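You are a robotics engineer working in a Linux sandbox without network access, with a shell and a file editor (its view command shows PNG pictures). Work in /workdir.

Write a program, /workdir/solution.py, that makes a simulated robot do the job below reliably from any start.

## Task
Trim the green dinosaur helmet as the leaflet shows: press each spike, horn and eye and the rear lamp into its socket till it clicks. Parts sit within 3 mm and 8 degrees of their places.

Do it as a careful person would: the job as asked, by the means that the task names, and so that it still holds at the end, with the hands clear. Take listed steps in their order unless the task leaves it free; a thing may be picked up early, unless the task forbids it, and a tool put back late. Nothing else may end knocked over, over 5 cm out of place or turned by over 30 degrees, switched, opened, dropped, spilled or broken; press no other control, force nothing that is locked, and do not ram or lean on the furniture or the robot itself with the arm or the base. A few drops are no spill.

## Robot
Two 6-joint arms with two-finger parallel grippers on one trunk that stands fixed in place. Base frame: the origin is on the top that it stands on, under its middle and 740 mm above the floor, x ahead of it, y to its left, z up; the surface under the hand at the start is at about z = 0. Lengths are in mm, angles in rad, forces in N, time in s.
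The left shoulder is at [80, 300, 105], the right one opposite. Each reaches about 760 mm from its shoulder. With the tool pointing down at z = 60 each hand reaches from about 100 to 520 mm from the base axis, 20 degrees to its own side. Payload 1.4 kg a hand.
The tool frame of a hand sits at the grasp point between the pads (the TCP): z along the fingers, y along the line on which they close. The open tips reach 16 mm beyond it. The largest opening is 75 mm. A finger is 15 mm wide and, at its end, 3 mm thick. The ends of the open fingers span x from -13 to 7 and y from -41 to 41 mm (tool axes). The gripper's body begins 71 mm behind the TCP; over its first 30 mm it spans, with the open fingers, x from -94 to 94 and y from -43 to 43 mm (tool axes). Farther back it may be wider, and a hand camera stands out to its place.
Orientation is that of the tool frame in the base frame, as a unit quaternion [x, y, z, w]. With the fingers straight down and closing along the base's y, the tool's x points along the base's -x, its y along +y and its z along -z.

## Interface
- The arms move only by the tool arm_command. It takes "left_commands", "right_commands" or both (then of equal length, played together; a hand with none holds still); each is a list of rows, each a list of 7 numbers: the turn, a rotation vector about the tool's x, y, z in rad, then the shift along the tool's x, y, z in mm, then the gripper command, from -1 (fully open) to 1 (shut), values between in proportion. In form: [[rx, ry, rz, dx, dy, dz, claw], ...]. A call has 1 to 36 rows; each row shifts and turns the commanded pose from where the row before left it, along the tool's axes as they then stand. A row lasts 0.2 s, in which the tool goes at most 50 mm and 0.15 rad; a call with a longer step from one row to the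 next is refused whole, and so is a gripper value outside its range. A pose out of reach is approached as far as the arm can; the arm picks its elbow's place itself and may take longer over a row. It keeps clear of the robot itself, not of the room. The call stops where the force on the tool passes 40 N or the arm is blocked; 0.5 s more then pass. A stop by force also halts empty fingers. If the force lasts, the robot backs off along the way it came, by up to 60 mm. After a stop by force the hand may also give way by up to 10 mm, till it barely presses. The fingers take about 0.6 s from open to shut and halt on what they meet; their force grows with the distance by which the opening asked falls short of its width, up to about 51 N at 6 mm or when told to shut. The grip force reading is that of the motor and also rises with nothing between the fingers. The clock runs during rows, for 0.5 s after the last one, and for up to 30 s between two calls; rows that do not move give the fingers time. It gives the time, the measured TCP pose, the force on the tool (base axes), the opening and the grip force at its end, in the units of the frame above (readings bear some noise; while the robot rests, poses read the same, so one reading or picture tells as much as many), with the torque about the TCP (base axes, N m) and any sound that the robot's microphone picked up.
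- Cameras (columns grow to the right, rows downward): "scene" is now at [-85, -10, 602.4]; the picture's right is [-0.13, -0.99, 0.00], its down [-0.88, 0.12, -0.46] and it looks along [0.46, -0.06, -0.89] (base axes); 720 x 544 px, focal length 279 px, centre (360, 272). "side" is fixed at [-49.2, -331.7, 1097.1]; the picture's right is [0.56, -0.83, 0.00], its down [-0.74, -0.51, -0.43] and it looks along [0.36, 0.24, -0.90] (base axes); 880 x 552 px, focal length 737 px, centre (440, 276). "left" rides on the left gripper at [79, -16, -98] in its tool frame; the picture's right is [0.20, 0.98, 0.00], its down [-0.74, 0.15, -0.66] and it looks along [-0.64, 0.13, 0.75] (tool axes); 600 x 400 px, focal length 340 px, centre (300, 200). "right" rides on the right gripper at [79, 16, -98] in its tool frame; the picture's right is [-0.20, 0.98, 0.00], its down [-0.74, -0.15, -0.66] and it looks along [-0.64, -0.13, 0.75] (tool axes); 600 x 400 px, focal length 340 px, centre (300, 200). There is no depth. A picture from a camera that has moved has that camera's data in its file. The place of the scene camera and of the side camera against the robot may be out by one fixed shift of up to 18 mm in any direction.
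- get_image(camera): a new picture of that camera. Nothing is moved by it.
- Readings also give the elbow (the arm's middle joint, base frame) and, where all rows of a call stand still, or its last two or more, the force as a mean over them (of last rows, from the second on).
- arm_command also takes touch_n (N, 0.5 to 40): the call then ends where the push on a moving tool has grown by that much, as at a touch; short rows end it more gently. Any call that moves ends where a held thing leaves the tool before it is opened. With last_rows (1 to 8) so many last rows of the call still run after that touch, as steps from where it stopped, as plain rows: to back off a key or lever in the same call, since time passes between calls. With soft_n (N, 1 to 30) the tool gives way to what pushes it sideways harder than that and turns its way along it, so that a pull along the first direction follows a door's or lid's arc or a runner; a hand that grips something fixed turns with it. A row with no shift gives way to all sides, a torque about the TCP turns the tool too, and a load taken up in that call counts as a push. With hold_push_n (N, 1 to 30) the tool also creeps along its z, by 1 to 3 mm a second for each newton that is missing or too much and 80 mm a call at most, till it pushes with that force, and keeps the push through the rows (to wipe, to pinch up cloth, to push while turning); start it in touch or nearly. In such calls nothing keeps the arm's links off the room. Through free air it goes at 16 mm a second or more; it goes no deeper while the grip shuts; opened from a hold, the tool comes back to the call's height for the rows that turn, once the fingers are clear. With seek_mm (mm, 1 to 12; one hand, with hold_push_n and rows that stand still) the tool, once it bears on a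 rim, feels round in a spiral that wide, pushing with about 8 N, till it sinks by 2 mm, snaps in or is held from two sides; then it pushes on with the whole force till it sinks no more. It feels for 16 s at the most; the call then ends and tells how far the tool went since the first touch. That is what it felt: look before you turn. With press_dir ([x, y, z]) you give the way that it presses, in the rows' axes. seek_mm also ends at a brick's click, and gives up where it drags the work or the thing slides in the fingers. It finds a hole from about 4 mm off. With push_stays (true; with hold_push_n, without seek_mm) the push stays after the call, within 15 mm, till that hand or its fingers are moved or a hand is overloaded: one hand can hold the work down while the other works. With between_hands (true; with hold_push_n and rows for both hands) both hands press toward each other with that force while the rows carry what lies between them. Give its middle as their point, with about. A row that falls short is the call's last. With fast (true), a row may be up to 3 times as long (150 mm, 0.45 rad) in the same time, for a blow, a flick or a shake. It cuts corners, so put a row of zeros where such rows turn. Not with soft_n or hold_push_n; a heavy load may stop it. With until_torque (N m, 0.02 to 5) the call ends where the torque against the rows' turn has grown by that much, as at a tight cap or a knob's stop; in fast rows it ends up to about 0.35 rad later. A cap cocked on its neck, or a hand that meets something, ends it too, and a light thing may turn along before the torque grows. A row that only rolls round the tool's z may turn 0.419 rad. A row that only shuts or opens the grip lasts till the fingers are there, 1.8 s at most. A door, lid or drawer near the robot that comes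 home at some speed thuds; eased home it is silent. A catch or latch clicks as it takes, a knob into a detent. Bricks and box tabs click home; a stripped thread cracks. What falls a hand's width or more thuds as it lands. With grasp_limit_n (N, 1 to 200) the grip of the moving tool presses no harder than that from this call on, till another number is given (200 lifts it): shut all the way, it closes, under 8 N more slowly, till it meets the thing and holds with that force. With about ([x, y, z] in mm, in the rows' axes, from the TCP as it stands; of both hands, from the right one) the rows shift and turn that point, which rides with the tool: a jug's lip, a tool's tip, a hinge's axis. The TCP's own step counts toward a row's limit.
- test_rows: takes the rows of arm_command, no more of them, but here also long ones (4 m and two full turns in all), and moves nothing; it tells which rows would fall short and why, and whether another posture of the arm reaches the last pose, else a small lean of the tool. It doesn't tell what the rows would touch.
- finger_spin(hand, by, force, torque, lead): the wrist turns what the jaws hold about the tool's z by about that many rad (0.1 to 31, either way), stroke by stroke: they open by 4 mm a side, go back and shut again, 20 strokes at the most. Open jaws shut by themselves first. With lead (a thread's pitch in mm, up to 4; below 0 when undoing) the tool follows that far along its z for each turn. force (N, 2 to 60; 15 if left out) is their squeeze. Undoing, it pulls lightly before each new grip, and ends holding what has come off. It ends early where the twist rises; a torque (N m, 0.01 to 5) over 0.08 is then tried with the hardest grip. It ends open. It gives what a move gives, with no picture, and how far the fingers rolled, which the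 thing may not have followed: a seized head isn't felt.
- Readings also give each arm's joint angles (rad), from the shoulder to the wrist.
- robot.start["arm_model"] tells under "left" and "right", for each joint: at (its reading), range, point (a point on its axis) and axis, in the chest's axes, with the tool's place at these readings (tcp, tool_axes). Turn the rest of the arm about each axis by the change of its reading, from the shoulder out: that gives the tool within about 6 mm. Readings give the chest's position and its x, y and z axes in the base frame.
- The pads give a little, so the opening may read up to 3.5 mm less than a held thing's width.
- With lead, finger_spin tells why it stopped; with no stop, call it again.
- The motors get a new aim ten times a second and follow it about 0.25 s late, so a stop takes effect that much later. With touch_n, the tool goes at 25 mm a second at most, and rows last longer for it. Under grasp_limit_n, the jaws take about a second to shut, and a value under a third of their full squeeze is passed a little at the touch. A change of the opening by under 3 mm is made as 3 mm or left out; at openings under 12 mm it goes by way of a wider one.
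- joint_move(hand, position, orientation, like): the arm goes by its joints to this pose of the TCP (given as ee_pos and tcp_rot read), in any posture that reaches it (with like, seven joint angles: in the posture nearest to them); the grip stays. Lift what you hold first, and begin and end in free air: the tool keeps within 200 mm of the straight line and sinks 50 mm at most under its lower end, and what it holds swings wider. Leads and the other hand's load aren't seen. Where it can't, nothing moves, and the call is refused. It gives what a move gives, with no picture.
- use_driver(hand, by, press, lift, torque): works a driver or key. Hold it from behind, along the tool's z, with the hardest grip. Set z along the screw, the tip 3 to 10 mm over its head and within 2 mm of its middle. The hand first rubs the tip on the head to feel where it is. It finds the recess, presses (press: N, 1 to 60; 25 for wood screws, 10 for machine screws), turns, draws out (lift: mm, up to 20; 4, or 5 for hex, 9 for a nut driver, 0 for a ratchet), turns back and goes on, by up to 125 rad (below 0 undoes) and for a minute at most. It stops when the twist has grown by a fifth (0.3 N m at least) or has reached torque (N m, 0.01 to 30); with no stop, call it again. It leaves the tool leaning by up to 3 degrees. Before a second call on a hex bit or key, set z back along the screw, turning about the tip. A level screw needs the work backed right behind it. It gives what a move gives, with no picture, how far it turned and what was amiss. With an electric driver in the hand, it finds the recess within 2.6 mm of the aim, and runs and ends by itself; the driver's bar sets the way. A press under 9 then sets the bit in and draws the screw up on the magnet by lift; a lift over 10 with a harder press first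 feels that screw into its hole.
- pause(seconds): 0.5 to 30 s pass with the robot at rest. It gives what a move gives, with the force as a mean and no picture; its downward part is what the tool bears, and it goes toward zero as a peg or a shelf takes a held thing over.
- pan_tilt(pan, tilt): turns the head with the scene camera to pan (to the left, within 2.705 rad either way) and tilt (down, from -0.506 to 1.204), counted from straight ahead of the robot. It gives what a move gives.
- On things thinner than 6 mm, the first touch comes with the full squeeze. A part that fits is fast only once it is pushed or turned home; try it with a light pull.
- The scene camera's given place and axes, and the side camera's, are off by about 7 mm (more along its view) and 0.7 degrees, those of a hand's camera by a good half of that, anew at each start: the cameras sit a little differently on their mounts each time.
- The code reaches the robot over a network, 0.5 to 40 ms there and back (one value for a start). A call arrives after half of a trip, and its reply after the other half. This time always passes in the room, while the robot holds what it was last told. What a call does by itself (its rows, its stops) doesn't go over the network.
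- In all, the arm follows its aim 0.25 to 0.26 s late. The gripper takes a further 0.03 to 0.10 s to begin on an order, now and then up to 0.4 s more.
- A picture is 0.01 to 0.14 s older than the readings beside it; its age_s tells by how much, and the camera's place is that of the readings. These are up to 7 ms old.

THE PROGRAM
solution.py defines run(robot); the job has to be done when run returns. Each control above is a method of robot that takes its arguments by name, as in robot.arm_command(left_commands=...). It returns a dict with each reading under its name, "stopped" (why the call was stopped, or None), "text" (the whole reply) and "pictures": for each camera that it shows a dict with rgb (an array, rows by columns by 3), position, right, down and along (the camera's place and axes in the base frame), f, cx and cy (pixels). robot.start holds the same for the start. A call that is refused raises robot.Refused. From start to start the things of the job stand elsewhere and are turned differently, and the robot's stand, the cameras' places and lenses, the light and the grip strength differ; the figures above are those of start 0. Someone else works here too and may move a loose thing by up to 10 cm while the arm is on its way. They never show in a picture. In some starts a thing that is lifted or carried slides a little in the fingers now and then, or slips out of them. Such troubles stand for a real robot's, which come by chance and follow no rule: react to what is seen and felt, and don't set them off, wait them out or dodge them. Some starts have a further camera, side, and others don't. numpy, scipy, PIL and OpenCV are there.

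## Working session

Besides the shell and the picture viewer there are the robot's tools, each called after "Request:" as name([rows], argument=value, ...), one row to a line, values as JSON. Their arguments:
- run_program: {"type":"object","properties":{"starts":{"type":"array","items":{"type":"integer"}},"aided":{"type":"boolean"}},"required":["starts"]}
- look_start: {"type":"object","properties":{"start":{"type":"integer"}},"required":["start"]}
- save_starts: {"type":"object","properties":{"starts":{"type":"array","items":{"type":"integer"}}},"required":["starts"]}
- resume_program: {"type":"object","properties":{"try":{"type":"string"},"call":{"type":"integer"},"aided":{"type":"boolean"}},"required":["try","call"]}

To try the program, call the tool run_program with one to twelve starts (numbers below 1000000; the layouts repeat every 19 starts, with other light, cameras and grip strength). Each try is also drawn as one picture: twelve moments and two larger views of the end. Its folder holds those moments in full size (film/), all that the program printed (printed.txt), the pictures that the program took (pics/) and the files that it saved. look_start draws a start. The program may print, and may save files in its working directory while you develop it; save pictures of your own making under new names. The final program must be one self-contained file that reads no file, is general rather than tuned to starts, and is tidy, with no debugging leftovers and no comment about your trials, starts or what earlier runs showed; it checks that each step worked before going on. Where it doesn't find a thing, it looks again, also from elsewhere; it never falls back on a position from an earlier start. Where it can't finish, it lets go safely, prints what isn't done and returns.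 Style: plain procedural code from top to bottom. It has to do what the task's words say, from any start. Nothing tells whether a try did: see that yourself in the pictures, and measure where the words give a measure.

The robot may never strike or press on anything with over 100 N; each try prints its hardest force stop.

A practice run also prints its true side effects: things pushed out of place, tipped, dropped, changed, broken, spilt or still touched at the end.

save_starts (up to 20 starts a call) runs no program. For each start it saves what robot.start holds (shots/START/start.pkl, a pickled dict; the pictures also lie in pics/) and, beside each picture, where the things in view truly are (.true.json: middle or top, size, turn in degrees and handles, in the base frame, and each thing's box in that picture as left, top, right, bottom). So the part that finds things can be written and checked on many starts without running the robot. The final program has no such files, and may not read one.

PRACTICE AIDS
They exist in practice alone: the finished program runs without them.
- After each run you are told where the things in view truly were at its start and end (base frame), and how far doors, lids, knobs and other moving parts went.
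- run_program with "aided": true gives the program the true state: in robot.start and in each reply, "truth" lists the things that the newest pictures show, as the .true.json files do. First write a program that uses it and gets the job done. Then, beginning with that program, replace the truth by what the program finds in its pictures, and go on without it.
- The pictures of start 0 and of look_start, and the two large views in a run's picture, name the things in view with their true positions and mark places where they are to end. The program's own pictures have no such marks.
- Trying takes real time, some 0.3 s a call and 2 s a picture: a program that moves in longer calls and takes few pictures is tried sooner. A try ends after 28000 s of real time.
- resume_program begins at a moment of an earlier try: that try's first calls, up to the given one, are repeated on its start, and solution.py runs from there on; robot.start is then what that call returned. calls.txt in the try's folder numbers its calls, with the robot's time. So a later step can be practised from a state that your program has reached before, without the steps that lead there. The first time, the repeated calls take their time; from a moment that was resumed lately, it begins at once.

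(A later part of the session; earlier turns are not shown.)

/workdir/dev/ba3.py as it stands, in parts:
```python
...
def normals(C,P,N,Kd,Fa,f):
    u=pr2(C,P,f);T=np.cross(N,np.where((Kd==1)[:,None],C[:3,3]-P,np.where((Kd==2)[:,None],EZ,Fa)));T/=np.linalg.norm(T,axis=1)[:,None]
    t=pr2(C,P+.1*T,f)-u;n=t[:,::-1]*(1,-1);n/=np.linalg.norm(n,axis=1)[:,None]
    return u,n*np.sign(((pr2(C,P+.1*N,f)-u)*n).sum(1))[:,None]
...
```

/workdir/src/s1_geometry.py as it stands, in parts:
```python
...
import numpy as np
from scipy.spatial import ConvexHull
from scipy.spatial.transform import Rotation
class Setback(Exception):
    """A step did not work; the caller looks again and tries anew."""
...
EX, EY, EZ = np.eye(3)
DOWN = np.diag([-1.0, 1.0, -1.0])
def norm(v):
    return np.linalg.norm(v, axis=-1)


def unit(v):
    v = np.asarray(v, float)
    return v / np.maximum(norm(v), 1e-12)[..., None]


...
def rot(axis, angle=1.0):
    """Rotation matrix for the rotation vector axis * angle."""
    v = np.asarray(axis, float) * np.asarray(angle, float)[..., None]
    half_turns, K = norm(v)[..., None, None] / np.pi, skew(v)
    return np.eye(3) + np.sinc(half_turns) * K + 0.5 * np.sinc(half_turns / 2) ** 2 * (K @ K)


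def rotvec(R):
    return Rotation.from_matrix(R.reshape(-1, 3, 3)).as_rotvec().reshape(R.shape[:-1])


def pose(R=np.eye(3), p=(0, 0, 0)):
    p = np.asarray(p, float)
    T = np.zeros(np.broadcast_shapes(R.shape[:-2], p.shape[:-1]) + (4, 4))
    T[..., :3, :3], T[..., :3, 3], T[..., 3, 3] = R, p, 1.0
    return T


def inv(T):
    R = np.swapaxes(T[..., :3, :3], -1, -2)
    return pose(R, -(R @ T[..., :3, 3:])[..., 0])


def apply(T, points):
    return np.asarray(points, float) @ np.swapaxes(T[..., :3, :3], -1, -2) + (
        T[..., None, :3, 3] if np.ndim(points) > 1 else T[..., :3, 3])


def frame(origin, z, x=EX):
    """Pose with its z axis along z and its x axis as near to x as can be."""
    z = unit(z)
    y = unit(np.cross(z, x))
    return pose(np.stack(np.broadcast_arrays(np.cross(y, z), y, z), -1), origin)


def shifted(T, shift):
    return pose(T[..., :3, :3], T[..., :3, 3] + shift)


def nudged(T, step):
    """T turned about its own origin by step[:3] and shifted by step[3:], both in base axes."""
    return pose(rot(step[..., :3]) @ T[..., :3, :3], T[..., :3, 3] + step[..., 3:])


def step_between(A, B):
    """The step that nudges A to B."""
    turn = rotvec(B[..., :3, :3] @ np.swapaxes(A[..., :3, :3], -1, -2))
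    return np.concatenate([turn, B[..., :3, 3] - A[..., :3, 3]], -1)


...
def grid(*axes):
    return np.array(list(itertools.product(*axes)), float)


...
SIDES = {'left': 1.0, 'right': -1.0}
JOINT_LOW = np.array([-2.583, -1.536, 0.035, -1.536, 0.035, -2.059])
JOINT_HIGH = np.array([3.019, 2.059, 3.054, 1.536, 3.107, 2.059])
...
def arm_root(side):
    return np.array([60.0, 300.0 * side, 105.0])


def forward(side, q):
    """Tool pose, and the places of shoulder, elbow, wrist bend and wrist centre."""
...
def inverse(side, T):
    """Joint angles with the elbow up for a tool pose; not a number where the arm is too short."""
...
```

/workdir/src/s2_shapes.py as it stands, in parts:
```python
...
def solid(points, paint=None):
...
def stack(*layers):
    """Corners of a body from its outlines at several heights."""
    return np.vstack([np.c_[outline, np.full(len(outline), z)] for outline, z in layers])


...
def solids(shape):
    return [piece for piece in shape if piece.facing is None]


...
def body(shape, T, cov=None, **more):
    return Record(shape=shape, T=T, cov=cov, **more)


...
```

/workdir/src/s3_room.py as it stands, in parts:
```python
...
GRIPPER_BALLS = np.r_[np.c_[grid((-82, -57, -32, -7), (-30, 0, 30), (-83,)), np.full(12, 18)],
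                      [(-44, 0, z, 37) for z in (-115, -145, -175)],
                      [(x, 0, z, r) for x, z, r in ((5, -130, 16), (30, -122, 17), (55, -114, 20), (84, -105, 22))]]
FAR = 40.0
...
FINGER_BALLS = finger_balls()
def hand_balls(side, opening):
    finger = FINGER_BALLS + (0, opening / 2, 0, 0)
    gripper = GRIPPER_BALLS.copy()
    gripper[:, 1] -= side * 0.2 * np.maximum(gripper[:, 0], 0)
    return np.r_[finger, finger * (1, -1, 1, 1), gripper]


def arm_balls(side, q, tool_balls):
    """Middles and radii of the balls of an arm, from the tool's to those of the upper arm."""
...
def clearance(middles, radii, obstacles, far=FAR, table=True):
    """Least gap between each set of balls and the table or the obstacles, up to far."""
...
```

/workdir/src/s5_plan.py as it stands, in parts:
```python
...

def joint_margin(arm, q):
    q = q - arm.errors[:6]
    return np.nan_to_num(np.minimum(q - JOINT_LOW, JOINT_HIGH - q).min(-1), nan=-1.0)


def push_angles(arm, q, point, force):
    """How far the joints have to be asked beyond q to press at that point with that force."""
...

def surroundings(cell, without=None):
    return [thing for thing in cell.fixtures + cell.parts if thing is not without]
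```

```bash
cd /workdir/src
cat >> s3_room.py <<'EOF'


def arm_clearance(arm, q, tool_balls, obstacles, far=FAR):
    """As clearance, for an arm at these true joint angles; its hand must also keep off its own links."""
    middles, radii = arm_balls(arm.side, q, tool_balls)
    tips = [1, len(FINGER_BALLS) + 1, 2 * len(FINGER_BALLS) + len(GRIPPER_BALLS) - 1]
    own = norm(middles[..., tips, None, :] - middles[..., None, -7:, :]) - radii[tips, None] - radii[-7:]
    return np.minimum(clearance(middles, radii, obstacles, far), own.min((-1, -2)) - 10)


def arm_body(arm, q, margin):
    """An arm as an obstacle."""
    middles, radii = arm_balls(arm.side, q, hand_balls(arm.side, 75.0))
    middles, radii = np.r_[middles, [arm_root(arm.side)]], np.r_[radii, 50.0] + margin
    skin = middles[:, None] + radii[:, None, None] * unit(np.delete(grid(*[(-1, 0, 1)] * 3), 13, 0))
    groups = [skin[:-18], skin[-18:-15], skin[-15:-11], skin[-11:-8], skin[-9:-3], skin[-4:]]
    return body([solid(group.reshape(-1, 3)) for group in groups], np.eye(4))


def surroundings(cell, without=None):
    return [thing for thing in cell.fixtures + cell.parts if thing is not without and thing.T is not None]


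def other_arm(cell, arm):
    return cell.arms[arm is cell.arms[0]]
EOF
cat > s4_motion.py <<'EOF'


# ---------------------------------------------------------------- the arms as they truly stand
# arm.q is the reading and arm.aim what the motors were told. arm.errors holds the joints' offsets, the step of the
# camera on its mount and the joints' sag; arm.drift is what the latest picture added for the present neighbourhood.

PARK = np.array([-0.6, -0.35, 1.55, 1.0, np.pi / 2, 0.0])
JOINT_LEVERS = np.array([420.0, 440.0, 360.0, 260.0, 190.0, 130.0])
FRICTION_LAG = np.radians([0.25, 0.6, 0.55, 0.55, 0.45, 0.35])
ROOM = 16.0


def new_arm(name, reply):
    arm = Record(name=name, side=SIDES[name], errors=np.zeros(18), drift=np.eye(4), claw=-1.0, held=None, sights=[],
                 lag=np.array([-FRICTION_LAG, FRICTION_LAG]), aim=None)
    take_reading(arm, reply)
    return arm


def take_reading(arm, reply):
    arm.q = np.delete(np.array(reply[arm.name + '_joint angles'], float), 2)
    arm.opening = reply[arm.name + '_grip_width']


def gravity_torques(side, q):
    """Rough torque of the arm's own weight about each joint, in N m."""
    T, links = forward(side, q)
    shoulder, elbow, bend, wrist = np.moveaxis(links, -2, 0)
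    masses = [(1.3, (shoulder + elbow) / 2), (1.3, (elbow + bend) / 2), (0.7, (bend + wrist) / 2),
              (0.7, apply(T, (-40, 0, -100)))]
    swing = rot(EZ, -side * q[..., 0])
    lean_axis = side * (swing @ rot(EY, q[..., 1:4].sum(-1) - np.pi))[..., 0]
    joints = [(shoulder, swing[..., 1], 0), (elbow, swing[..., 1], 1), (bend, swing[..., 1], 2),
              (wrist, lean_axis, 3), (wrist, -side * T[..., :3, 2], 3)]
    torques = [sum(0.00981 * mass * (np.cross(middle - point, -EZ) * axis).sum(-1) for mass, middle in masses[first:])
               for point, axis, first in joints]
    return np.stack([0 * torques[0]] + torques, -1)


def joint_errors(side, q, errors):
    return errors[..., :6] + errors[..., 12:] * gravity_torques(side, q)


def true_joints(arm):
    return arm.q + joint_errors(arm.side, arm.q, arm.errors)


def tool_pose(arm):
    return arm.drift @ forward(arm.side, true_joints(arm))[0]


def joint_margin(arm, q):
    q = q - arm.errors[:6]
    return np.nan_to_num(np.minimum(q - JOINT_LOW, JOINT_HIGH - q).min(-1), nan=-1.0)


def joints_for(arm, T):
    """True joint angles for a tool pose, kept within the joints' ranges."""
    q = inverse(arm.side, inv(arm.drift) @ T)
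    return np.clip(q, JOINT_LOW + arm.errors[:6] + 0.015, JOINT_HIGH + arm.errors[:6] - 0.015)


def readings_for(arm, q):
    return q - joint_errors(arm.side, q - arm.errors[:6], arm.errors)


def tool_balls(arm):
    """The balls of the hand as it is now, with what it holds."""
    balls = hand_balls(arm.side, arm.opening)
    if arm.held is None:
        return balls
    points = apply(arm.in_hand, arm.held.kind.probes)
    return np.r_[balls, np.c_[points, np.full(len(points), 1.0)]]


# ---------------------------------------------------------------- moving

def note(cell, reply):
    for arm in cell.arms:
        take_reading(arm, reply)
    cell.clicked = cell.clicked or 'snap' in reply['text'] or 'click' in reply['text']
    return reply


def take_up(cell, arm):
    """Make the motors' aim known by aiming at where the arm is."""
    q = np.clip(arm.q, JOINT_LOW + 0.01, JOINT_HIGH - 0.01)
    T = forward(arm.side, q)[0]
    note(cell, cell.robot.joint_move(hand=arm.name, position=T[:3, 3].tolist(), like=np.insert(q, 2, 0).tolist(),
                                     orientation=Rotation.from_matrix(T[:3, :3]).as_quat().tolist()))
    arm.aim = q


def send(cell, arm, aims, **options):
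    """Lead the motors through these joint aims, one a row."""
    if arm.aim is None:
        take_up(cell, arm)
    aims = np.clip(aims, JOINT_LOW + 0.002, JOINT_HIGH - 0.002)
    for first in range(0, len(aims), 36):
        poses = forward(arm.side, np.r_[[arm.aim], aims[first:first + 36]])[0]
        steps = inv(poses[:-1]) @ poses[1:]
        rows = np.c_[rotvec(steps[:, :3, :3]), steps[:, :3, 3], np.full(len(steps), arm.claw)]
        reply = note(cell, cell.robot.arm_command(**{arm.name + '_commands': rows.tolist()}, **options))
        arm.aim = aims[first:first + 36][-1]
        if reply['stopped']:
            arm.aim = None
            raise Setback(f"the {arm.name} arm was stopped: {reply['stopped']}")


def in_rows(side, path, pace):
    """Thin a dense joint path out to one point a row, with at most the given steps and gentle ends."""
    poses = forward(side, path)[0]
    moves = step_between(poses[:-1], poses[1:])
    lengths = np.maximum(norm(moves[:, 3:]), 330 * norm(moves[:, :3])) + 1e-9
    along = np.r_[0, np.cumsum(lengths)]
    pace = np.broadcast_to(pace, along.shape).copy()
    pace[[0, -1]] = np.minimum(pace[[0, -1]], 6.0)
    pace = np.sqrt((pace ** 2 + 30 * abs(along[:, None] - along)).min(1))
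    rows = np.r_[0, np.cumsum(lengths * 2 / (pace[:-1] + pace[1:]))]
    marks = np.linspace(0, rows[-1], int(rows[-1]) + 2)[1:]
    return np.stack([np.interp(marks, rows, joint) for joint in path.T], 1)


def follow(cell, arm, path, pace):
    """Move through true joint angles, leading each joint by as much as its friction holds it back."""
    if arm.aim is None:
        take_up(cell, arm)
    start = arm.q
    goals = in_rows(arm.side, np.r_[[start], readings_for(arm, path)], np.r_[np.ravel(pace)[0], np.broadcast_to(pace, len(path))])
    aims, reached, aim = [], start, arm.aim
    for goal in goals:
        moving = abs(goal - reached) * JOINT_LEVERS > 0.15
        aim = np.where(moving, goal + np.where(goal > reached, arm.lag[1], arm.lag[0]), aim)
        reached = np.where(moving, goal, reached)
        aims.append(aim)
    send(cell, arm, aims)


def joint_line(a, b):
    return np.linspace(a, b, int(norm((b - a) * JOINT_LEVERS) / 10) + 2)[1:]


def way_out(arm, T, up, balls, obstacles):
    """Joint path from a pose straight along up till there is room all round, and the gaps on it."""
    path = joints_for(arm, shifted(T, np.arange(0, 100, 4.0)[:, None] * up))
    path = path[np.cumsum(np.isnan(path).any(1)) == 0]
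    if not len(path):
        raise Setback('a pose is out of reach')
    gaps = arm_clearance(arm, path, balls, obstacles)
    usable = np.cumsum(gaps < min(gaps[0], 0.0) - 3.0) == 0
    last = np.argmax(np.minimum(gaps, ROOM + 4) * usable - 1e3 * ~usable)
    return path[:last + 1], gaps[:last + 1]


def way_between(cell, arm, start, goal, balls, obstacles):
    """Short joint path between two free postures, by way of raised and random ones."""
    need = min(ROOM, *arm_clearance(arm, np.array([start, goal]), balls, obstacles)) - 1.5
    ends = forward(arm.side, np.array([start, goal]))[0]
    raised = joints_for(arm, shifted(ends[:, None], np.array([40, 90, 160, 250])[:, None] * EZ)).reshape(-1, 6)
    folded = [np.r_[end[0], lift, PARK[2:4], end[4:]] for end in (start, (start + goal) / 2, goal) for lift in (-0.35, 0.1)]
    nodes = np.r_[[start, goal], raised, folded]
    for extra in (0, 40, 120):
        between = start + cell.random.uniform(0, 1, (extra, 1)) * (goal - start)
        nodes = np.r_[nodes, between + cell.random.normal((0, -0.3, 0, -0.1, 0, 0), 0.35, (extra, 6))]
        nodes = nodes[(joint_margin(arm, nodes) > 0.01) | (np.arange(len(nodes)) < 2)]
        nodes = nodes[arm_clearance(arm, nodes, balls, obstacles) > need]
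        lengths = norm((nodes[:, None] - nodes) * JOINT_LEVERS) + 30
        checked = set()
        for _ in range(150):
            previous = shortest_path(lengths, indices=0, return_predecessors=True)[1]
            if previous[1] < 0:
                break
            stops = [1]
            while stops[0] != 0:
                stops.insert(0, previous[stops[0]])
            for a, b in set(zip(stops, stops[1:])) - checked:
                checked.add((a, b))
                if arm_clearance(arm, joint_line(nodes[a], nodes[b]), balls, obstacles, ROOM).min() < need:
                    lengths[a, b] = lengths[b, a] = np.inf
            if all(np.isfinite(lengths[a, b]) for a, b in zip(stops, stops[1:])):
                return np.vstack([joint_line(nodes[a], nodes[b]) for a, b in zip(stops, stops[1:])])
    raise Setback(f'no free way for the {arm.name} arm')


def travel(cell, arm, goal, up=EZ):
    """Move to true joint angles round all obstacles, leaving along arm.way_up and arriving against up."""
    other = other_arm(cell, arm)
    obstacles = surroundings(cell, arm.held) + [arm_body(other, true_joints(other), 20.0)]
    balls = tool_balls(arm)
    leaving = way_out(arm, tool_pose(arm), getattr(arm, 'way_up', EZ), balls, obstacles)[0]
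    arm.drift = np.eye(4)
    arriving = way_out(arm, forward(arm.side, goal)[0], up, balls, obstacles)[0][::-1]
    path = np.r_[leaving, way_between(cell, arm, leaving[-1], arriving[0], balls, obstacles), arriving]
    arm.way_up = up
    follow(cell, arm, path, np.clip(1.3 * arm_clearance(arm, path, balls, obstacles), 9.0, 42.0))


def park(cell, arm):
    if norm((true_joints(arm) - PARK) * JOINT_LEVERS) > 60:
        travel(cell, arm, PARK)


def set_opening(cell, arm, opening):
    arm.claw = float(np.clip(1 - opening / 37.5, -1, 1))
    if arm.aim is None:
        take_up(cell, arm)
    send(cell, arm, [arm.aim])
EOF
python - <<'EOF'
def sub(f,a,b):
    s=open(f).read(); assert a in s,(f,a); open(f,'w').write(s.replace(a,b))
sub('s1_geometry.py',"from scipy.spatial import ConvexHull","from scipy.sparse.csgraph import shortest_path\nfrom scipy.spatial import ConvexHull")
sub('s5_plan.py','''def joint_margin(arm, q):
    q = q - arm.errors[:6]
    return np.nan_to_num(np.minimum(q - JOINT_LOW, JOINT_HIGH - q).min(-1), nan=-1.0)


''','')
sub('s5_plan.py','''

def surroundings(cell, without=None):
    return [thing for thing in cell.fixtures + cell.parts if thing is not without]
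''','')
EOF
cat > s6_views.py <<'EOF'


# ---------------------------------------------------------------- pictures

def camera_mount(side, errors):
    right, down, along = [(0.2035 * side, 0.979, 0), (-0.738, 0.1535 * side, -0.657), (-0.6435, 0.134 * side, 0.754)]
    return nudged(frame((78.6, -16.3 * side, -98.0), along, right), errors[..., 6:12])


def camera_pose(side, q, errors):
    return forward(side, q + joint_errors(side, q, errors))[0] @ camera_mount(side, errors)


def hidden(eye, points, obstacles, margin=0.0, short=3.0, beyond=False):
    """Which points an obstacle hides from the eye (or, with beyond, also backs)."""
    blocked = np.zeros(len(points), bool)
    eye = np.broadcast_to(eye, points.shape)
    for thing in obstacles:
        local = inv(thing.T)
        start, end = apply(local, eye), apply(local, points)
        for piece in solids(thing.shape):
            middle = (piece.points.min(0) + piece.points.max(0)) / 2
            near = norm(np.cross(middle - start, unit(end - start))) < norm(piece.points - middle).max() + margin
            if near.any():
                slope = (end - start)[near] @ piece.normals.T + 1e-9
                cross = (piece.reach + margin - start[near] @ piece.normals.T) / slope
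                enter, leave = np.where(slope < 0, cross, 0).max(1), np.where(slope > 0, cross, 9).min(1)
                blocked[near] |= enter < np.minimum(leave, 9 if beyond else 1 - short / norm(end - start)[near])
    return blocked


def viewpoint(cell, arm, target, direction, distance, room=25.0, subject=None, liking=None):
    """True joint angles from which the hand's camera has a free sight of the target, from about that direction."""
    other = other_arm(cell, arm)
    obstacles = surroundings(cell, arm.held) + [arm_body(other, true_joints(other), 20.0)]
    directions = unit(unit(direction) + cell.random.normal(0, 1, (160, 3)) * np.linspace(0, 0.6, 160)[:, None])
    eyes = target + distance * cell.random.uniform(0.9, 1.15, (160, 1)) * directions
    rim = np.r_[[(0, 0, 0)], 12 * np.eye(3), -12 * np.eye(3)[:2]]
    blocked = hidden(np.repeat(eyes, len(rim), 0), np.tile(target + rim, (len(eyes), 1)),
                     [thing for thing in obstacles if thing is not subject]).reshape(len(eyes), -1).mean(1)
    if subject is not None and subject is cell.helmet:
        blocked *= 0
    rolls = pose(rot(EZ, np.arange(20) * np.pi / 10) @ rot(EX, -0.3))
    cameras = frame(eyes, -directions, (1, 0.3, 0.01))[:, None] @ rolls
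    q = inverse(arm.side, cameras @ inv(camera_mount(arm.side, arm.errors)))
    costs = (2.5 * norm(directions - unit(direction)) + 4 * blocked)[:, None]
    costs = costs + (norm((q - true_joints(arm)) * JOINT_LEVERS) / 1200 if liking is None else liking(q))
    costs = np.where((joint_margin(arm, q) > 0.08) & (eyes[:, None, 2] > 60), costs, np.inf).ravel()
    order = np.argsort(costs)[:np.isfinite(costs).sum()]
    for batch in np.array_split(order, len(order) // 150 + 1):
        candidates = q.reshape(-1, 6)[batch]
        free = arm_clearance(arm, candidates, tool_balls(arm), obstacles, room + 1) > room if len(batch) else []
        if np.any(free):
            return candidates[np.argmax(free)], costs[batch[np.argmax(free)]]
    return None, np.inf
EOF
cat > /workdir/dev/build.sh <<'EOF'
#!/bin/bash
# usage: build.sh [extra files]
cd /workdir; cat src/s[0-9]*.py "$@" > solution.py; python -m py_compile solution.py && wc -l solution.py
EOF
chmod +x /workdir/dev/build.sh
cat > /workdir/dev/e10.py <<'EOF'

import pickle, time
np.set_printoptions(precision=2, suppress=True, linewidth=200)
LOG = []
class Spy:
    def __init__(s, r): s.r = r; s.Refused = r.Refused; s.start = r.start; s.t = {}
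    def __getattr__(s, n):
        def f(**k):
            t = time.time(); r = getattr(s.r, n)(**k); s.t.setdefault(n, []).append(time.time() - t); s.last = r
            return r
        return f
def truth_cell(robot):
    tr = robot.start['truth']
    h = [t for t in tr if 'helmet' in t['name']][0]; lf = [t for t in tr if 'leaf' in t['name']][0]
    H = pose(p=(*h['centre'][:2], 0))
    cell = Record(robot=Spy(robot), helmet=body(HELMET, H), parts=[], clicked=False, random=np.random.default_rng(0), arms=[new_arm(n, robot.start) for n in SIDES])
    cell.trays = [body(TRAY, H @ pose(p=(0, y, 0))) for y in (270, -270)]
    cell.fixtures = [cell.helmet, body(PLATE + POSTS, H), *cell.trays, body(LEAFLET, pose(rot(EZ, np.radians(lf['yaw'] + 90)), (*lf['centre'][:2], 0))), body(ROBOT_STAND, np.eye(4)),
                     body([solid(box((0, -700, 0), (700, 500, 55)))], np.eye(4))]
    return cell
def snap(cell, cam, tag):
    r = cell.robot.get_image(camera=cam)
    LOG.append(dict(tag=tag, cam=cam, pic=r['pictures'][cam], truth=r.get('truth'), q={a.name: a.q.copy() for a in cell.arms}, opening={a.name: a.opening for a in cell.arms}))
def run(robot):
    t0 = time.time(); print('wall', time.strftime('%H:%M:%S'))
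    cell = truth_cell(robot); H = cell.helmet.T
    try:
        for arm in cell.arms: park(cell, arm)
        for pan, tilt in ((-0.25, 1.0), (-0.8, 1.1)):
            cell.robot.pan_tilt(pan=pan, tilt=tilt); snap(cell, 'scene', 'scene')
        for arm in cell.arms:
            s = arm.side
            for k, d in enumerate([(-.5, .5 * s, 1), (-1, .1 * s, .9), (-.6, 1 * s, .7), (.1, 1 * s, .8), (0, .1 * s, 1), (-.6, -.3 * s, 1), (-.3, .6 * s, 1)]):
                roll = (0, 1.2, -1.2)[k % 3]
                q, c = viewpoint(cell, arm, apply(H, (0, 0, 70)), d, 340, room=45, subject=cell.helmet, liking=lambda q: .4 * abs(q[..., 5] - roll))
                print(arm.name, d, q, round(c, 2))
                if q is None: continue
                travel(cell, arm, q); snap(cell, arm.name, 'cal')
            for x, y in ((480, 180 * s - 120), (200, 150 * s - 120), (200, 420 * s - 120), (480, 420 * s - 120)):
                q, c = viewpoint(cell, arm, np.array([x, y, 60.]), (-.1, 0, 1), 360, room=45)
                print(arm.name, x, y, q, round(c, 2))
                if q is None: continue
                travel(cell, arm, q); snap(cell, arm.name, 'survey')
            for w in (50, 25, 12, 75):
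                set_opening(cell, arm, w); snap(cell, arm.name, 'finger')
            if s > 0: park(cell, arm)
        # friction
        arm = cell.arms[1]; F = []
        travel(cell, arm, joints_for(arm, pose(rot(EY, -.5) @ DOWN, apply(H, (-20, 0, 215)))))
        def rec(tag):
            r = cell.robot.last; F.append((tag, arm.aim.copy(), arm.q.copy(), r['right_contact_force'], r['right_moment'], r['time']))
        rec('arrive'); note(cell, cell.robot.pause(seconds=2)); rec('pause')
        for d in [.3] * 6 + [-.3] * 10 + [1.5, 1.5, .1, .1, .1, -1.5, -1.5, -.1, -.1, -.1]:
            send(cell, arm, [arm.aim + np.radians(d) * np.array([1, -1, 1, -1, 1, 1])]); rec(d)
        note(cell, cell.robot.pause(seconds=3)); rec('pause')
        LOG.append(dict(tag='fric', F=F))
        print(cell.robot.last['text'])
    finally:
        pickle.dump(LOG, open('log.pkl', 'wb'))
        print('real', time.time() - t0, {k: (len(v), round(sum(v), 1)) for k, v in cell.robot.t.items()}, time.strftime('%H:%M:%S'))
EOF
/workdir/dev/build.sh dev/e10.py
```

```text
870 solution.py
```

Request:
run_program(starts=[3,8,16], aided=true)

```text
start 3: the program ran to its end; ended at 141 s after 96 calls; force stops 0; side effects: none; picture: runs/009_start3/film.png
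truly, at the start (base frame, mm): small spike middle [221.0, 59.0, 6.0], turned -177.0 degrees; medium spike middle [150.0, -227.0, 6.0], turned 62.0 degrees; tall spike middle [358.0, 30.0, 33.0], turned -90.0 degrees; tall spike middle [283.0, -510.0, 33.0], turned -90.0 degrees; medium spike middle [179.0, 13.0, 6.0], turned 81.0 degrees; small spike middle [365.0, -313.0, 6.0], turned -168.0 degrees; dinosaur horn middle [536.0, 80.0, 25.0], turned 178.0 degrees; dinosaur horn middle [161.0, -473.0, 25.0], turned 123.0 degrees; dinosaur eye middle [90.0, -53.0, 16.0], turned 40.0 degrees; dinosaur eye middle [282.0, -315.0, 16.0], turned -45.0 degrees; rear lamp middle [394.0, -32.0, 15.0], turned -162.0 degrees; dinosaur helmet middle [320.0, -170.0, 78.0], turned -90.0 degrees; leaflet middle [553.0, -517.0, 133.0], turned -105.0 degrees
truly, at the end (base frame, mm): small spike middle [221.0, 59.0, 6.0], turned -177.0 degrees; medium spike middle [150.0, -227.0, 6.0], turned 62.0 degrees; tall spike middle [358.0, 30.0, 33.0], turned -90.0 degrees; tall spike middle [283.0, -510.0, 33.0], turned -90.0 degrees; medium spike middle [179.0, 13.0, 6.0], turned 81.0 degrees; small spike middle [365.0, -313.0, 6.0], turned -168.0 degrees; dinosaur horn middle [536.0, 80.0, 25.0], turned 178.0 degrees; dinosaur horn middle [161.0, -473.0, 25.0], turned 123.0 degrees; dinosaur eye middle [90.0, -53.0, 16.0], turned 40.0 degrees; dinosaur eye middle [282.0, -315.0, 16.0], turned -45.0 degrees; rear lamp middle [394.0, -32.0, 15.0], turned -162.0 degrees; dinosaur helmet middle [320.0, -170.0, 78.0], turned -90.0 degrees; leaflet middle [553.0, -517.0, 133.0], turned -105.0 degrees
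wall 00:47:21
left (-0.5, 0.5, 1) [0.85 0.32 1.01 1.35 1.22 0.98] 0.39
left (-1, 0.1, 0.9) [1.3  0.52 0.82 1.41 1.92 1.38] 0.07
left (-0.6, 1.0, 0.7) [ 1.5   0.02  1.87  0.63  2.25 -0.84] 0.15
left (0.1, 1.0, 0.8) [ 0.85  0.46  0.93  1.38  1.22 -1.03] 0.48
left (0, 0.1, 1) [0.8  0.54 0.77 1.45 1.17 1.88] 0.56
left (-0.6, -0.3, 1) [ 1.57  0.5   1.01  1.42  2.36 -1.8 ] 1.39
left (-0.3, 0.6, 1) [0.71 0.53 0.89 1.39 0.99 0.79] 0.32
left 480 60.0 [0.2  0.26 1.17 1.34 1.14 1.92] 0.52
left 200 30.0 [ 0.44 -0.46  1.85  1.45  1.03  1.51] 0.92
left 200 300.0 None inf
left 480 300.0 [-0.4   0.01  1.48  1.31  1.11  1.97] 0.55
right (-0.5, -0.5, 1) [ 1.15 -0.61  2.02  1.42  2.11 -1.12] 0.48
right (-1, -0.1, 0.9) [ 0.59 -0.55  1.84  1.39  1.64  0.55] 0.27
right (-0.6, -1.0, 0.7) [-0.04 -0.55  1.92  1.43  1.15 -1.43] 0.33
right (0.1, -1.0, 0.8) [ 0.   -0.59  1.94  1.4   1.2  -1.71] 1.62
right (0, -0.1, 1) [-0.09 -0.47  1.83  1.45  1.12  1.64] 0.76
right (-0.6, 0.3, 1) [ 0.57 -0.41  1.72  1.44  1.66  1.46] 1.1
right (-0.3, -0.6, 1) [ 0.63 -0.61  1.86  1.43  1.72 -1.6 ] 0.65
right 480 -300.0 [ 0.48  0.04  1.48  1.38  2.15 -1.95] 0.65
right 200 -270.0 None inf
right 200 -540.0 [-0.99 -0.58  1.85  1.41  1.61  1.93] 1.95
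right 480 -540.0 [-0.86  0.31  1.04  1.44  1.11  1.83] 1.99
time: 141.0
left_ee_pos: [308.2, 473.1, 320.6]
left_tcp_rot: [-0.268, 0.85, 0.135, 0.433]
left_contact_force: [-0.2, 0.6, 0.3]
left_mean force: [0.12, -0.12, 0.21]
left_moment: [0.02, 0.0, 0.0]
left_grip_width: 74.6
left_gripper_force: 0.1
left_joint angles: [-0.611, -0.356, 0.0, 1.555, 1.0, 1.569, 0.002]
left_elbow: [0.9, 258.9, 351.7]
right_ee_pos: [302.6, -172.6, 213.3]
right_tcp_rot: [-0.004, 0.969, -0.001, 0.245]
right_contact_force: [0.0, -0.3, -0.4]
right_mean force: [-0.51, -0.01, -0.63]
right_moment: [0.0, -0.01, -0.01]
right_grip_width: 74.6
right_gripper_force: 0.1
right_joint angles: [0.564, -0.19, 0.0, 1.663, 1.239, 1.827, 0.497]
right_elbow: [35.0, -316.1, 364.2]
chest position: [-0.1, -0.1, 105.1]
chest axes: [[1.0, 0.0, 0.0], [0.0, 1.0, 0.0], [0.0, 0.0, 1.0]]
head pan, tilt: [-0.799, 1.1]
real 132.95129537582397 {'joint_move': (2, 1.0), 'arm_command': (60, 90.3), 'pan_tilt': (2, 2.4), 'get_image': (30, 33.9), 'pause': (2, 4.2)} 00:49:34

start 8: the program ran to its end; ended at 125 s after 95 calls; force stops 0; side effects: none; picture: runs/009_start8/film.png
truly, at the start (base frame, mm): small spike middle [143.0, 234.0, 6.0], turned 130.0 degrees; medium spike middle [371.0, -369.0, 6.0], turned -105.0 degrees; tall spike middle [308.0, 80.0, 33.0], turned -90.0 degrees; tall spike middle [233.0, -460.0, 33.0], turned -90.0 degrees; medium spike middle [104.0, 16.0, 6.0], turned 119.0 degrees; small spike middle [289.0, -264.0, 6.0], turned 70.0 degrees; dinosaur horn middle [303.0, 330.0, 25.0], turned 123.0 degrees; dinosaur horn middle [168.0, -320.0, 9.0], turned 45.0 degrees; dinosaur eye middle [23.0, 106.0, 16.0], turned -146.0 degrees; dinosaur eye middle [188.0, -519.0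, 16.0], turned 125.0 degrees; rear lamp middle [282.0, 23.0, 19.0], turned -101.0 degrees; leaflet middle [540.0, -415.0, 133.0], turned -99.0 degrees; dinosaur helmet middle [270.0, -120.0, 78.0], turned -90.0 degrees
truly, at the end (base frame, mm): small spike middle [143.0, 234.0, 6.0], turned 130.0 degrees; medium spike middle [371.0, -369.0, 6.0], turned -105.0 degrees; tall spike middle [308.0, 80.0, 33.0], turned -90.0 degrees; tall spike middle [233.0, -460.0, 33.0], turned -90.0 degrees; medium spike middle [104.0, 16.0, 6.0], turned 119.0 degrees; small spike middle [289.0, -264.0, 6.0], turned 70.0 degrees; dinosaur horn middle [303.0, 330.0, 25.0], turned 123.0 degrees; dinosaur horn middle [168.0, -320.0, 9.0], turned 45.0 degrees; dinosaur eye middle [23.0, 106.0, 16.0], turned -146.0 degrees; dinosaur eye middle [188.0, -519.0, 16.0], turned 125.0 degrees; rear lamp middle [282.0, 23.0, 19.0], turned -101.0 degrees; dinosaur helmet middle [270.0, -120.0, 78.0], turned -90.0 degrees; leaflet middle [540.0, -415.0, 133.0], turned -99.0 degrees
wall 00:47:24
left (-0.5, 0.5, 1) [0.91 0.25 1.15 1.38 1.29 0.71] 0.34
left (-1, 0.1, 0.9) [1.4  0.24 1.22 1.33 1.96 1.49] 0.11
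left (-0.6, 1.0, 0.7) [ 1.53 -0.13  1.87  0.86  2.13 -0.49] 0.35
left (0.1, 1.0, 0.8) [ 0.77  0.32  1.12  1.45  1.1  -0.86] 0.41
left (0, 0.1, 1) [0.81 0.29 1.09 1.43 1.18 1.89] 0.46
left (-0.6, -0.3, 1) [1.23 0.24 1.09 1.41 1.71 1.86] 1.81
left (-0.3, 0.6, 1) [0.68 0.19 1.3  1.34 0.98 0.76] 0.3
left 480 60.0 [0.2  0.26 1.17 1.34 1.14 1.92] 0.48
left 200 30.0 [ 0.44 -0.46  1.85  1.45  1.03  1.51] 0.92
left 200 300.0 None inf
left 480 300.0 [-0.4   0.01  1.48  1.31  1.11  1.97] 0.55
right (-0.5, -0.5, 1) [ 0.44 -0.56  1.84  1.45  1.33  0.29] 0.75
right (-1, -0.1, 0.9) [ 1.13 -0.64  1.9   1.43  1.87  1.3 ] 0.13
right (-0.6, -1.0, 0.7) [ 1.17 -0.63  1.94  1.43  1.92 -1.06] 0.99
right (0.1, -1.0, 0.8) [ 0.46 -0.54  1.85  1.45  1.38 -1.72] 1.22
right (0, -0.1, 1) [ 0.55 -0.54  1.83  1.42  1.45  1.87] 1.2
right (-0.6, 0.3, 1) [ 1.07 -0.59  1.84  1.44  1.84  1.87] 1.59
right (-0.3, -0.6, 1) [ 0.73 -0.57  1.85  1.44  1.59 -1.48] 1.03
right 480 -300.0 [ 0.48  0.04  1.48  1.38  2.15 -1.95] 0.65
right 200 -270.0 None inf
right 200 -540.0 [-0.99 -0.58  1.85  1.41  1.61  1.93] 1.95
right 480 -540.0 [-0.86  0.31  1.04  1.44  1.11  1.83] 4.65
time: 125.1
left_ee_pos: [309.2, 472.6, 319.3]
left_tcp_rot: [-0.263, 0.851, 0.136, 0.433]
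left_contact_force: [-0.7, 0.1, 0.4]
left_mean force: [0.06, -0.07, 0.08]
left_moment: [-0.01, -0.02, 0.02]
left_grip_width: 74.7
left_gripper_force: 0.0
left_joint angles: [-0.604, -0.358, 0.0, 1.562, 0.995, 1.574, -0.003]
left_elbow: [-0.0, 259.0, 351.8]
right_ee_pos: [251.3, -120.9, 213.5]
right_tcp_rot: [-0.005, 0.97, -0.004, 0.244]
right_contact_force: [-0.8, -1.0, -1.2]
right_mean force: [-0.54, -0.52, -0.71]
right_moment: [0.03, -0.02, -0.02]
right_grip_width: 74.7
right_gripper_force: 0.1
right_joint angles: [0.873, -0.175, 0.0, 1.639, 1.349, 1.946, 0.799]
right_elbow: [43.0, -320.1, 365.1]
chest position: [0.1, -0.1, 105.0]
chest axes: [[1.0, 0.0, 0.0], [0.0, 1.0, 0.0], [0.0, 0.0, 1.0]]
head pan, tilt: [-0.799, 1.1]
real 120.35574340820312 {'joint_move': (2, 1.1), 'arm_command': (59, 79.1), 'pan_tilt': (2, 2.9), 'get_image': (30, 32.0), 'pause': (2, 4.2)} 00:49:24

start 16: the program ran to its end; ended at 149 s after 97 calls; force stops 0; side effects: none; picture: runs/009_start16/film.png
truly, at the start (base frame, mm): small spike middle [209.0, 134.0, 6.0], turned -128.0 degrees; medium spike middle [271.0, -317.0, 6.0], turned -157.0 degrees; tall spike middle [408.0, 30.0, 33.0], turned -90.0 degrees; tall spike middle [333.0, -510.0, 33.0], turned -90.0 degrees; medium spike middle [485.0, 249.0, 6.0], turned -34.0 degrees; small spike middle [479.0, -360.0, 6.0], turned -140.0 degrees; dinosaur horn middle [245.0, 155.0, 9.0], turned 88.0 degrees; dinosaur horn middle [195.0, -514.0, 25.0], turned 8.0 degrees; dinosaur eye middle [254.0, 21.0, 16.0], turned -57.0 degrees; dinosaur eye middle [492.0, -525.0, 16.0], turned -35.0 degrees; rear lamp middle [529.0, 154.0, 15.0], turned 102.0 degrees; dinosaur helmet middle [370.0, -170.0, 78.0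], turned -90.0 degrees; leaflet middle [629.0, -449.0, 133.0], turned -93.0 degrees
truly, at the end (base frame, mm): small spike middle [209.0, 134.0, 6.0], turned -128.0 degrees; medium spike middle [271.0, -317.0, 6.0], turned -157.0 degrees; tall spike middle [408.0, 30.0, 33.0], turned -90.0 degrees; tall spike middle [333.0, -510.0, 33.0], turned -90.0 degrees; medium spike middle [485.0, 249.0, 6.0], turned -34.0 degrees; small spike middle [479.0, -360.0, 6.0], turned -140.0 degrees; dinosaur horn middle [245.0, 155.0, 9.0], turned 88.0 degrees; dinosaur horn middle [195.0, -514.0, 25.0], turned 8.0 degrees; dinosaur eye middle [254.0, 21.0, 16.0], turned -57.0 degrees; dinosaur eye middle [492.0, -525.0, 16.0], turned -35.0 degrees; rear lamp middle [529.0, 154.0, 15.0], turned 102.0 degrees; dinosaur helmet middle [370.0, -170.0, 78.0], turned -90.0 degrees; leaflet middle [629.0, -449.0, 133.0], turned -93.0 degrees
wall 00:47:19
left (-0.5, 0.5, 1) [0.77 0.52 0.75 1.43 1.2  0.9 ] 0.4
left (-1, 0.1, 0.9) [1.19 0.6  0.69 1.42 1.88 1.27] 0.03
left (-0.6, 1.0, 0.7) [ 1.44 -0.11  2.12  0.35  2.3  -1.27] 0.03
left (0.1, 1.0, 0.8) [ 0.76  0.37  0.97  1.35  1.28 -1.37] 0.55
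left (0, 0.1, 1) [0.78 0.56 0.76 1.38 1.24 1.85] 0.8
left (-0.6, -0.3, 1) [ 1.49  0.49  1.21  1.15  2.45 -1.9 ] 1.34
left (-0.3, 0.6, 1) [0.58 0.49 1.   1.27 0.89 1.01] 0.4
left 480 60.0 [0.2  0.26 1.17 1.34 1.14 1.92] 0.47
left 200 30.0 [ 0.44 -0.46  1.85  1.45  1.03  1.51] 0.92
left 200 300.0 None inf
left 480 300.0 [-0.4   0.01  1.48  1.31  1.11  1.97] 0.55
right (-0.5, -0.5, 1) [ 0.62 -0.22  1.62  1.43  1.77 -1.  ] 0.43
right (-1, -0.1, 0.9) [ 0.   -0.63  2.05  1.16  1.17  0.64] 0.23
right (-0.6, -1.0, 0.7) [-0.26 -0.21  1.77  1.46  0.95 -1.37] 0.12
right (0.1, -1.0, 0.8) [-0.65 -0.08  2.05  1.43  0.6   1.75] 1.23
right (0, -0.1, 1) [-0.16 -0.16  1.65  1.45  1.05  1.93] 0.45
right (-0.6, 0.3, 1) [ 1.49 -0.35  2.25  1.37  2.59 -1.93] 0.47
right (-0.3, -0.6, 1) [-0.71 -0.24  2.11  1.45  0.58  1.33] 0.54
right 480 -300.0 [-0.47 -0.07  1.51  1.32  1.04  1.96] 0.59
right 200 -270.0 None inf
right 200 -540.0 [-0.99 -0.58  1.85  1.41  1.61  1.93] 1.53
right 480 -540.0 [-0.86  0.31  1.04  1.44  1.11  1.83] 0.65
time: 149.2
left_ee_pos: [309.6, 473.8, 319.6]
left_tcp_rot: [-0.264, 0.851, 0.137, 0.432]
left_contact_force: [-0.2, -1.2, 0.0]
left_mean force: [0.18, -0.08, 0.14]
left_moment: [0.0, 0.02, 0.0]
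left_grip_width: 75.1
left_gripper_force: 0.1
left_joint angles: [-0.609, -0.354, 0.0, 1.557, 0.997, 1.571, -0.005]
left_elbow: [1.1, 259.2, 353.0]
right_ee_pos: [350.4, -173.0, 213.4]
right_tcp_rot: [-0.006, 0.97, -0.002, 0.244]
right_contact_force: [-0.9, 0.6, -0.4]
right_mean force: [-0.92, -0.24, -1.0]
right_moment: [0.02, 0.0, 0.0]
right_grip_width: 75.1
right_gripper_force: 0.1
right_joint angles: [0.471, -0.04, 0.0, 1.534, 1.201, 1.787, 0.41]
right_elbow: [68.0, -296.0, 368.9]
chest position: [0.1, -0.0, 104.9]
chest axes: [[1.0, 0.0, 0.0], [0.0, 1.0, 0.0], [0.0, 0.0, 1.0]]
head pan, tilt: [-0.799, 1.101]
real 133.8187255859375 {'joint_move': (2, 1.3), 'arm_command': (61, 91.5), 'pan_tilt': (2, 2.2), 'get_image': (30, 32.7), 'pause': (2, 5.0)} 00:49:33
```

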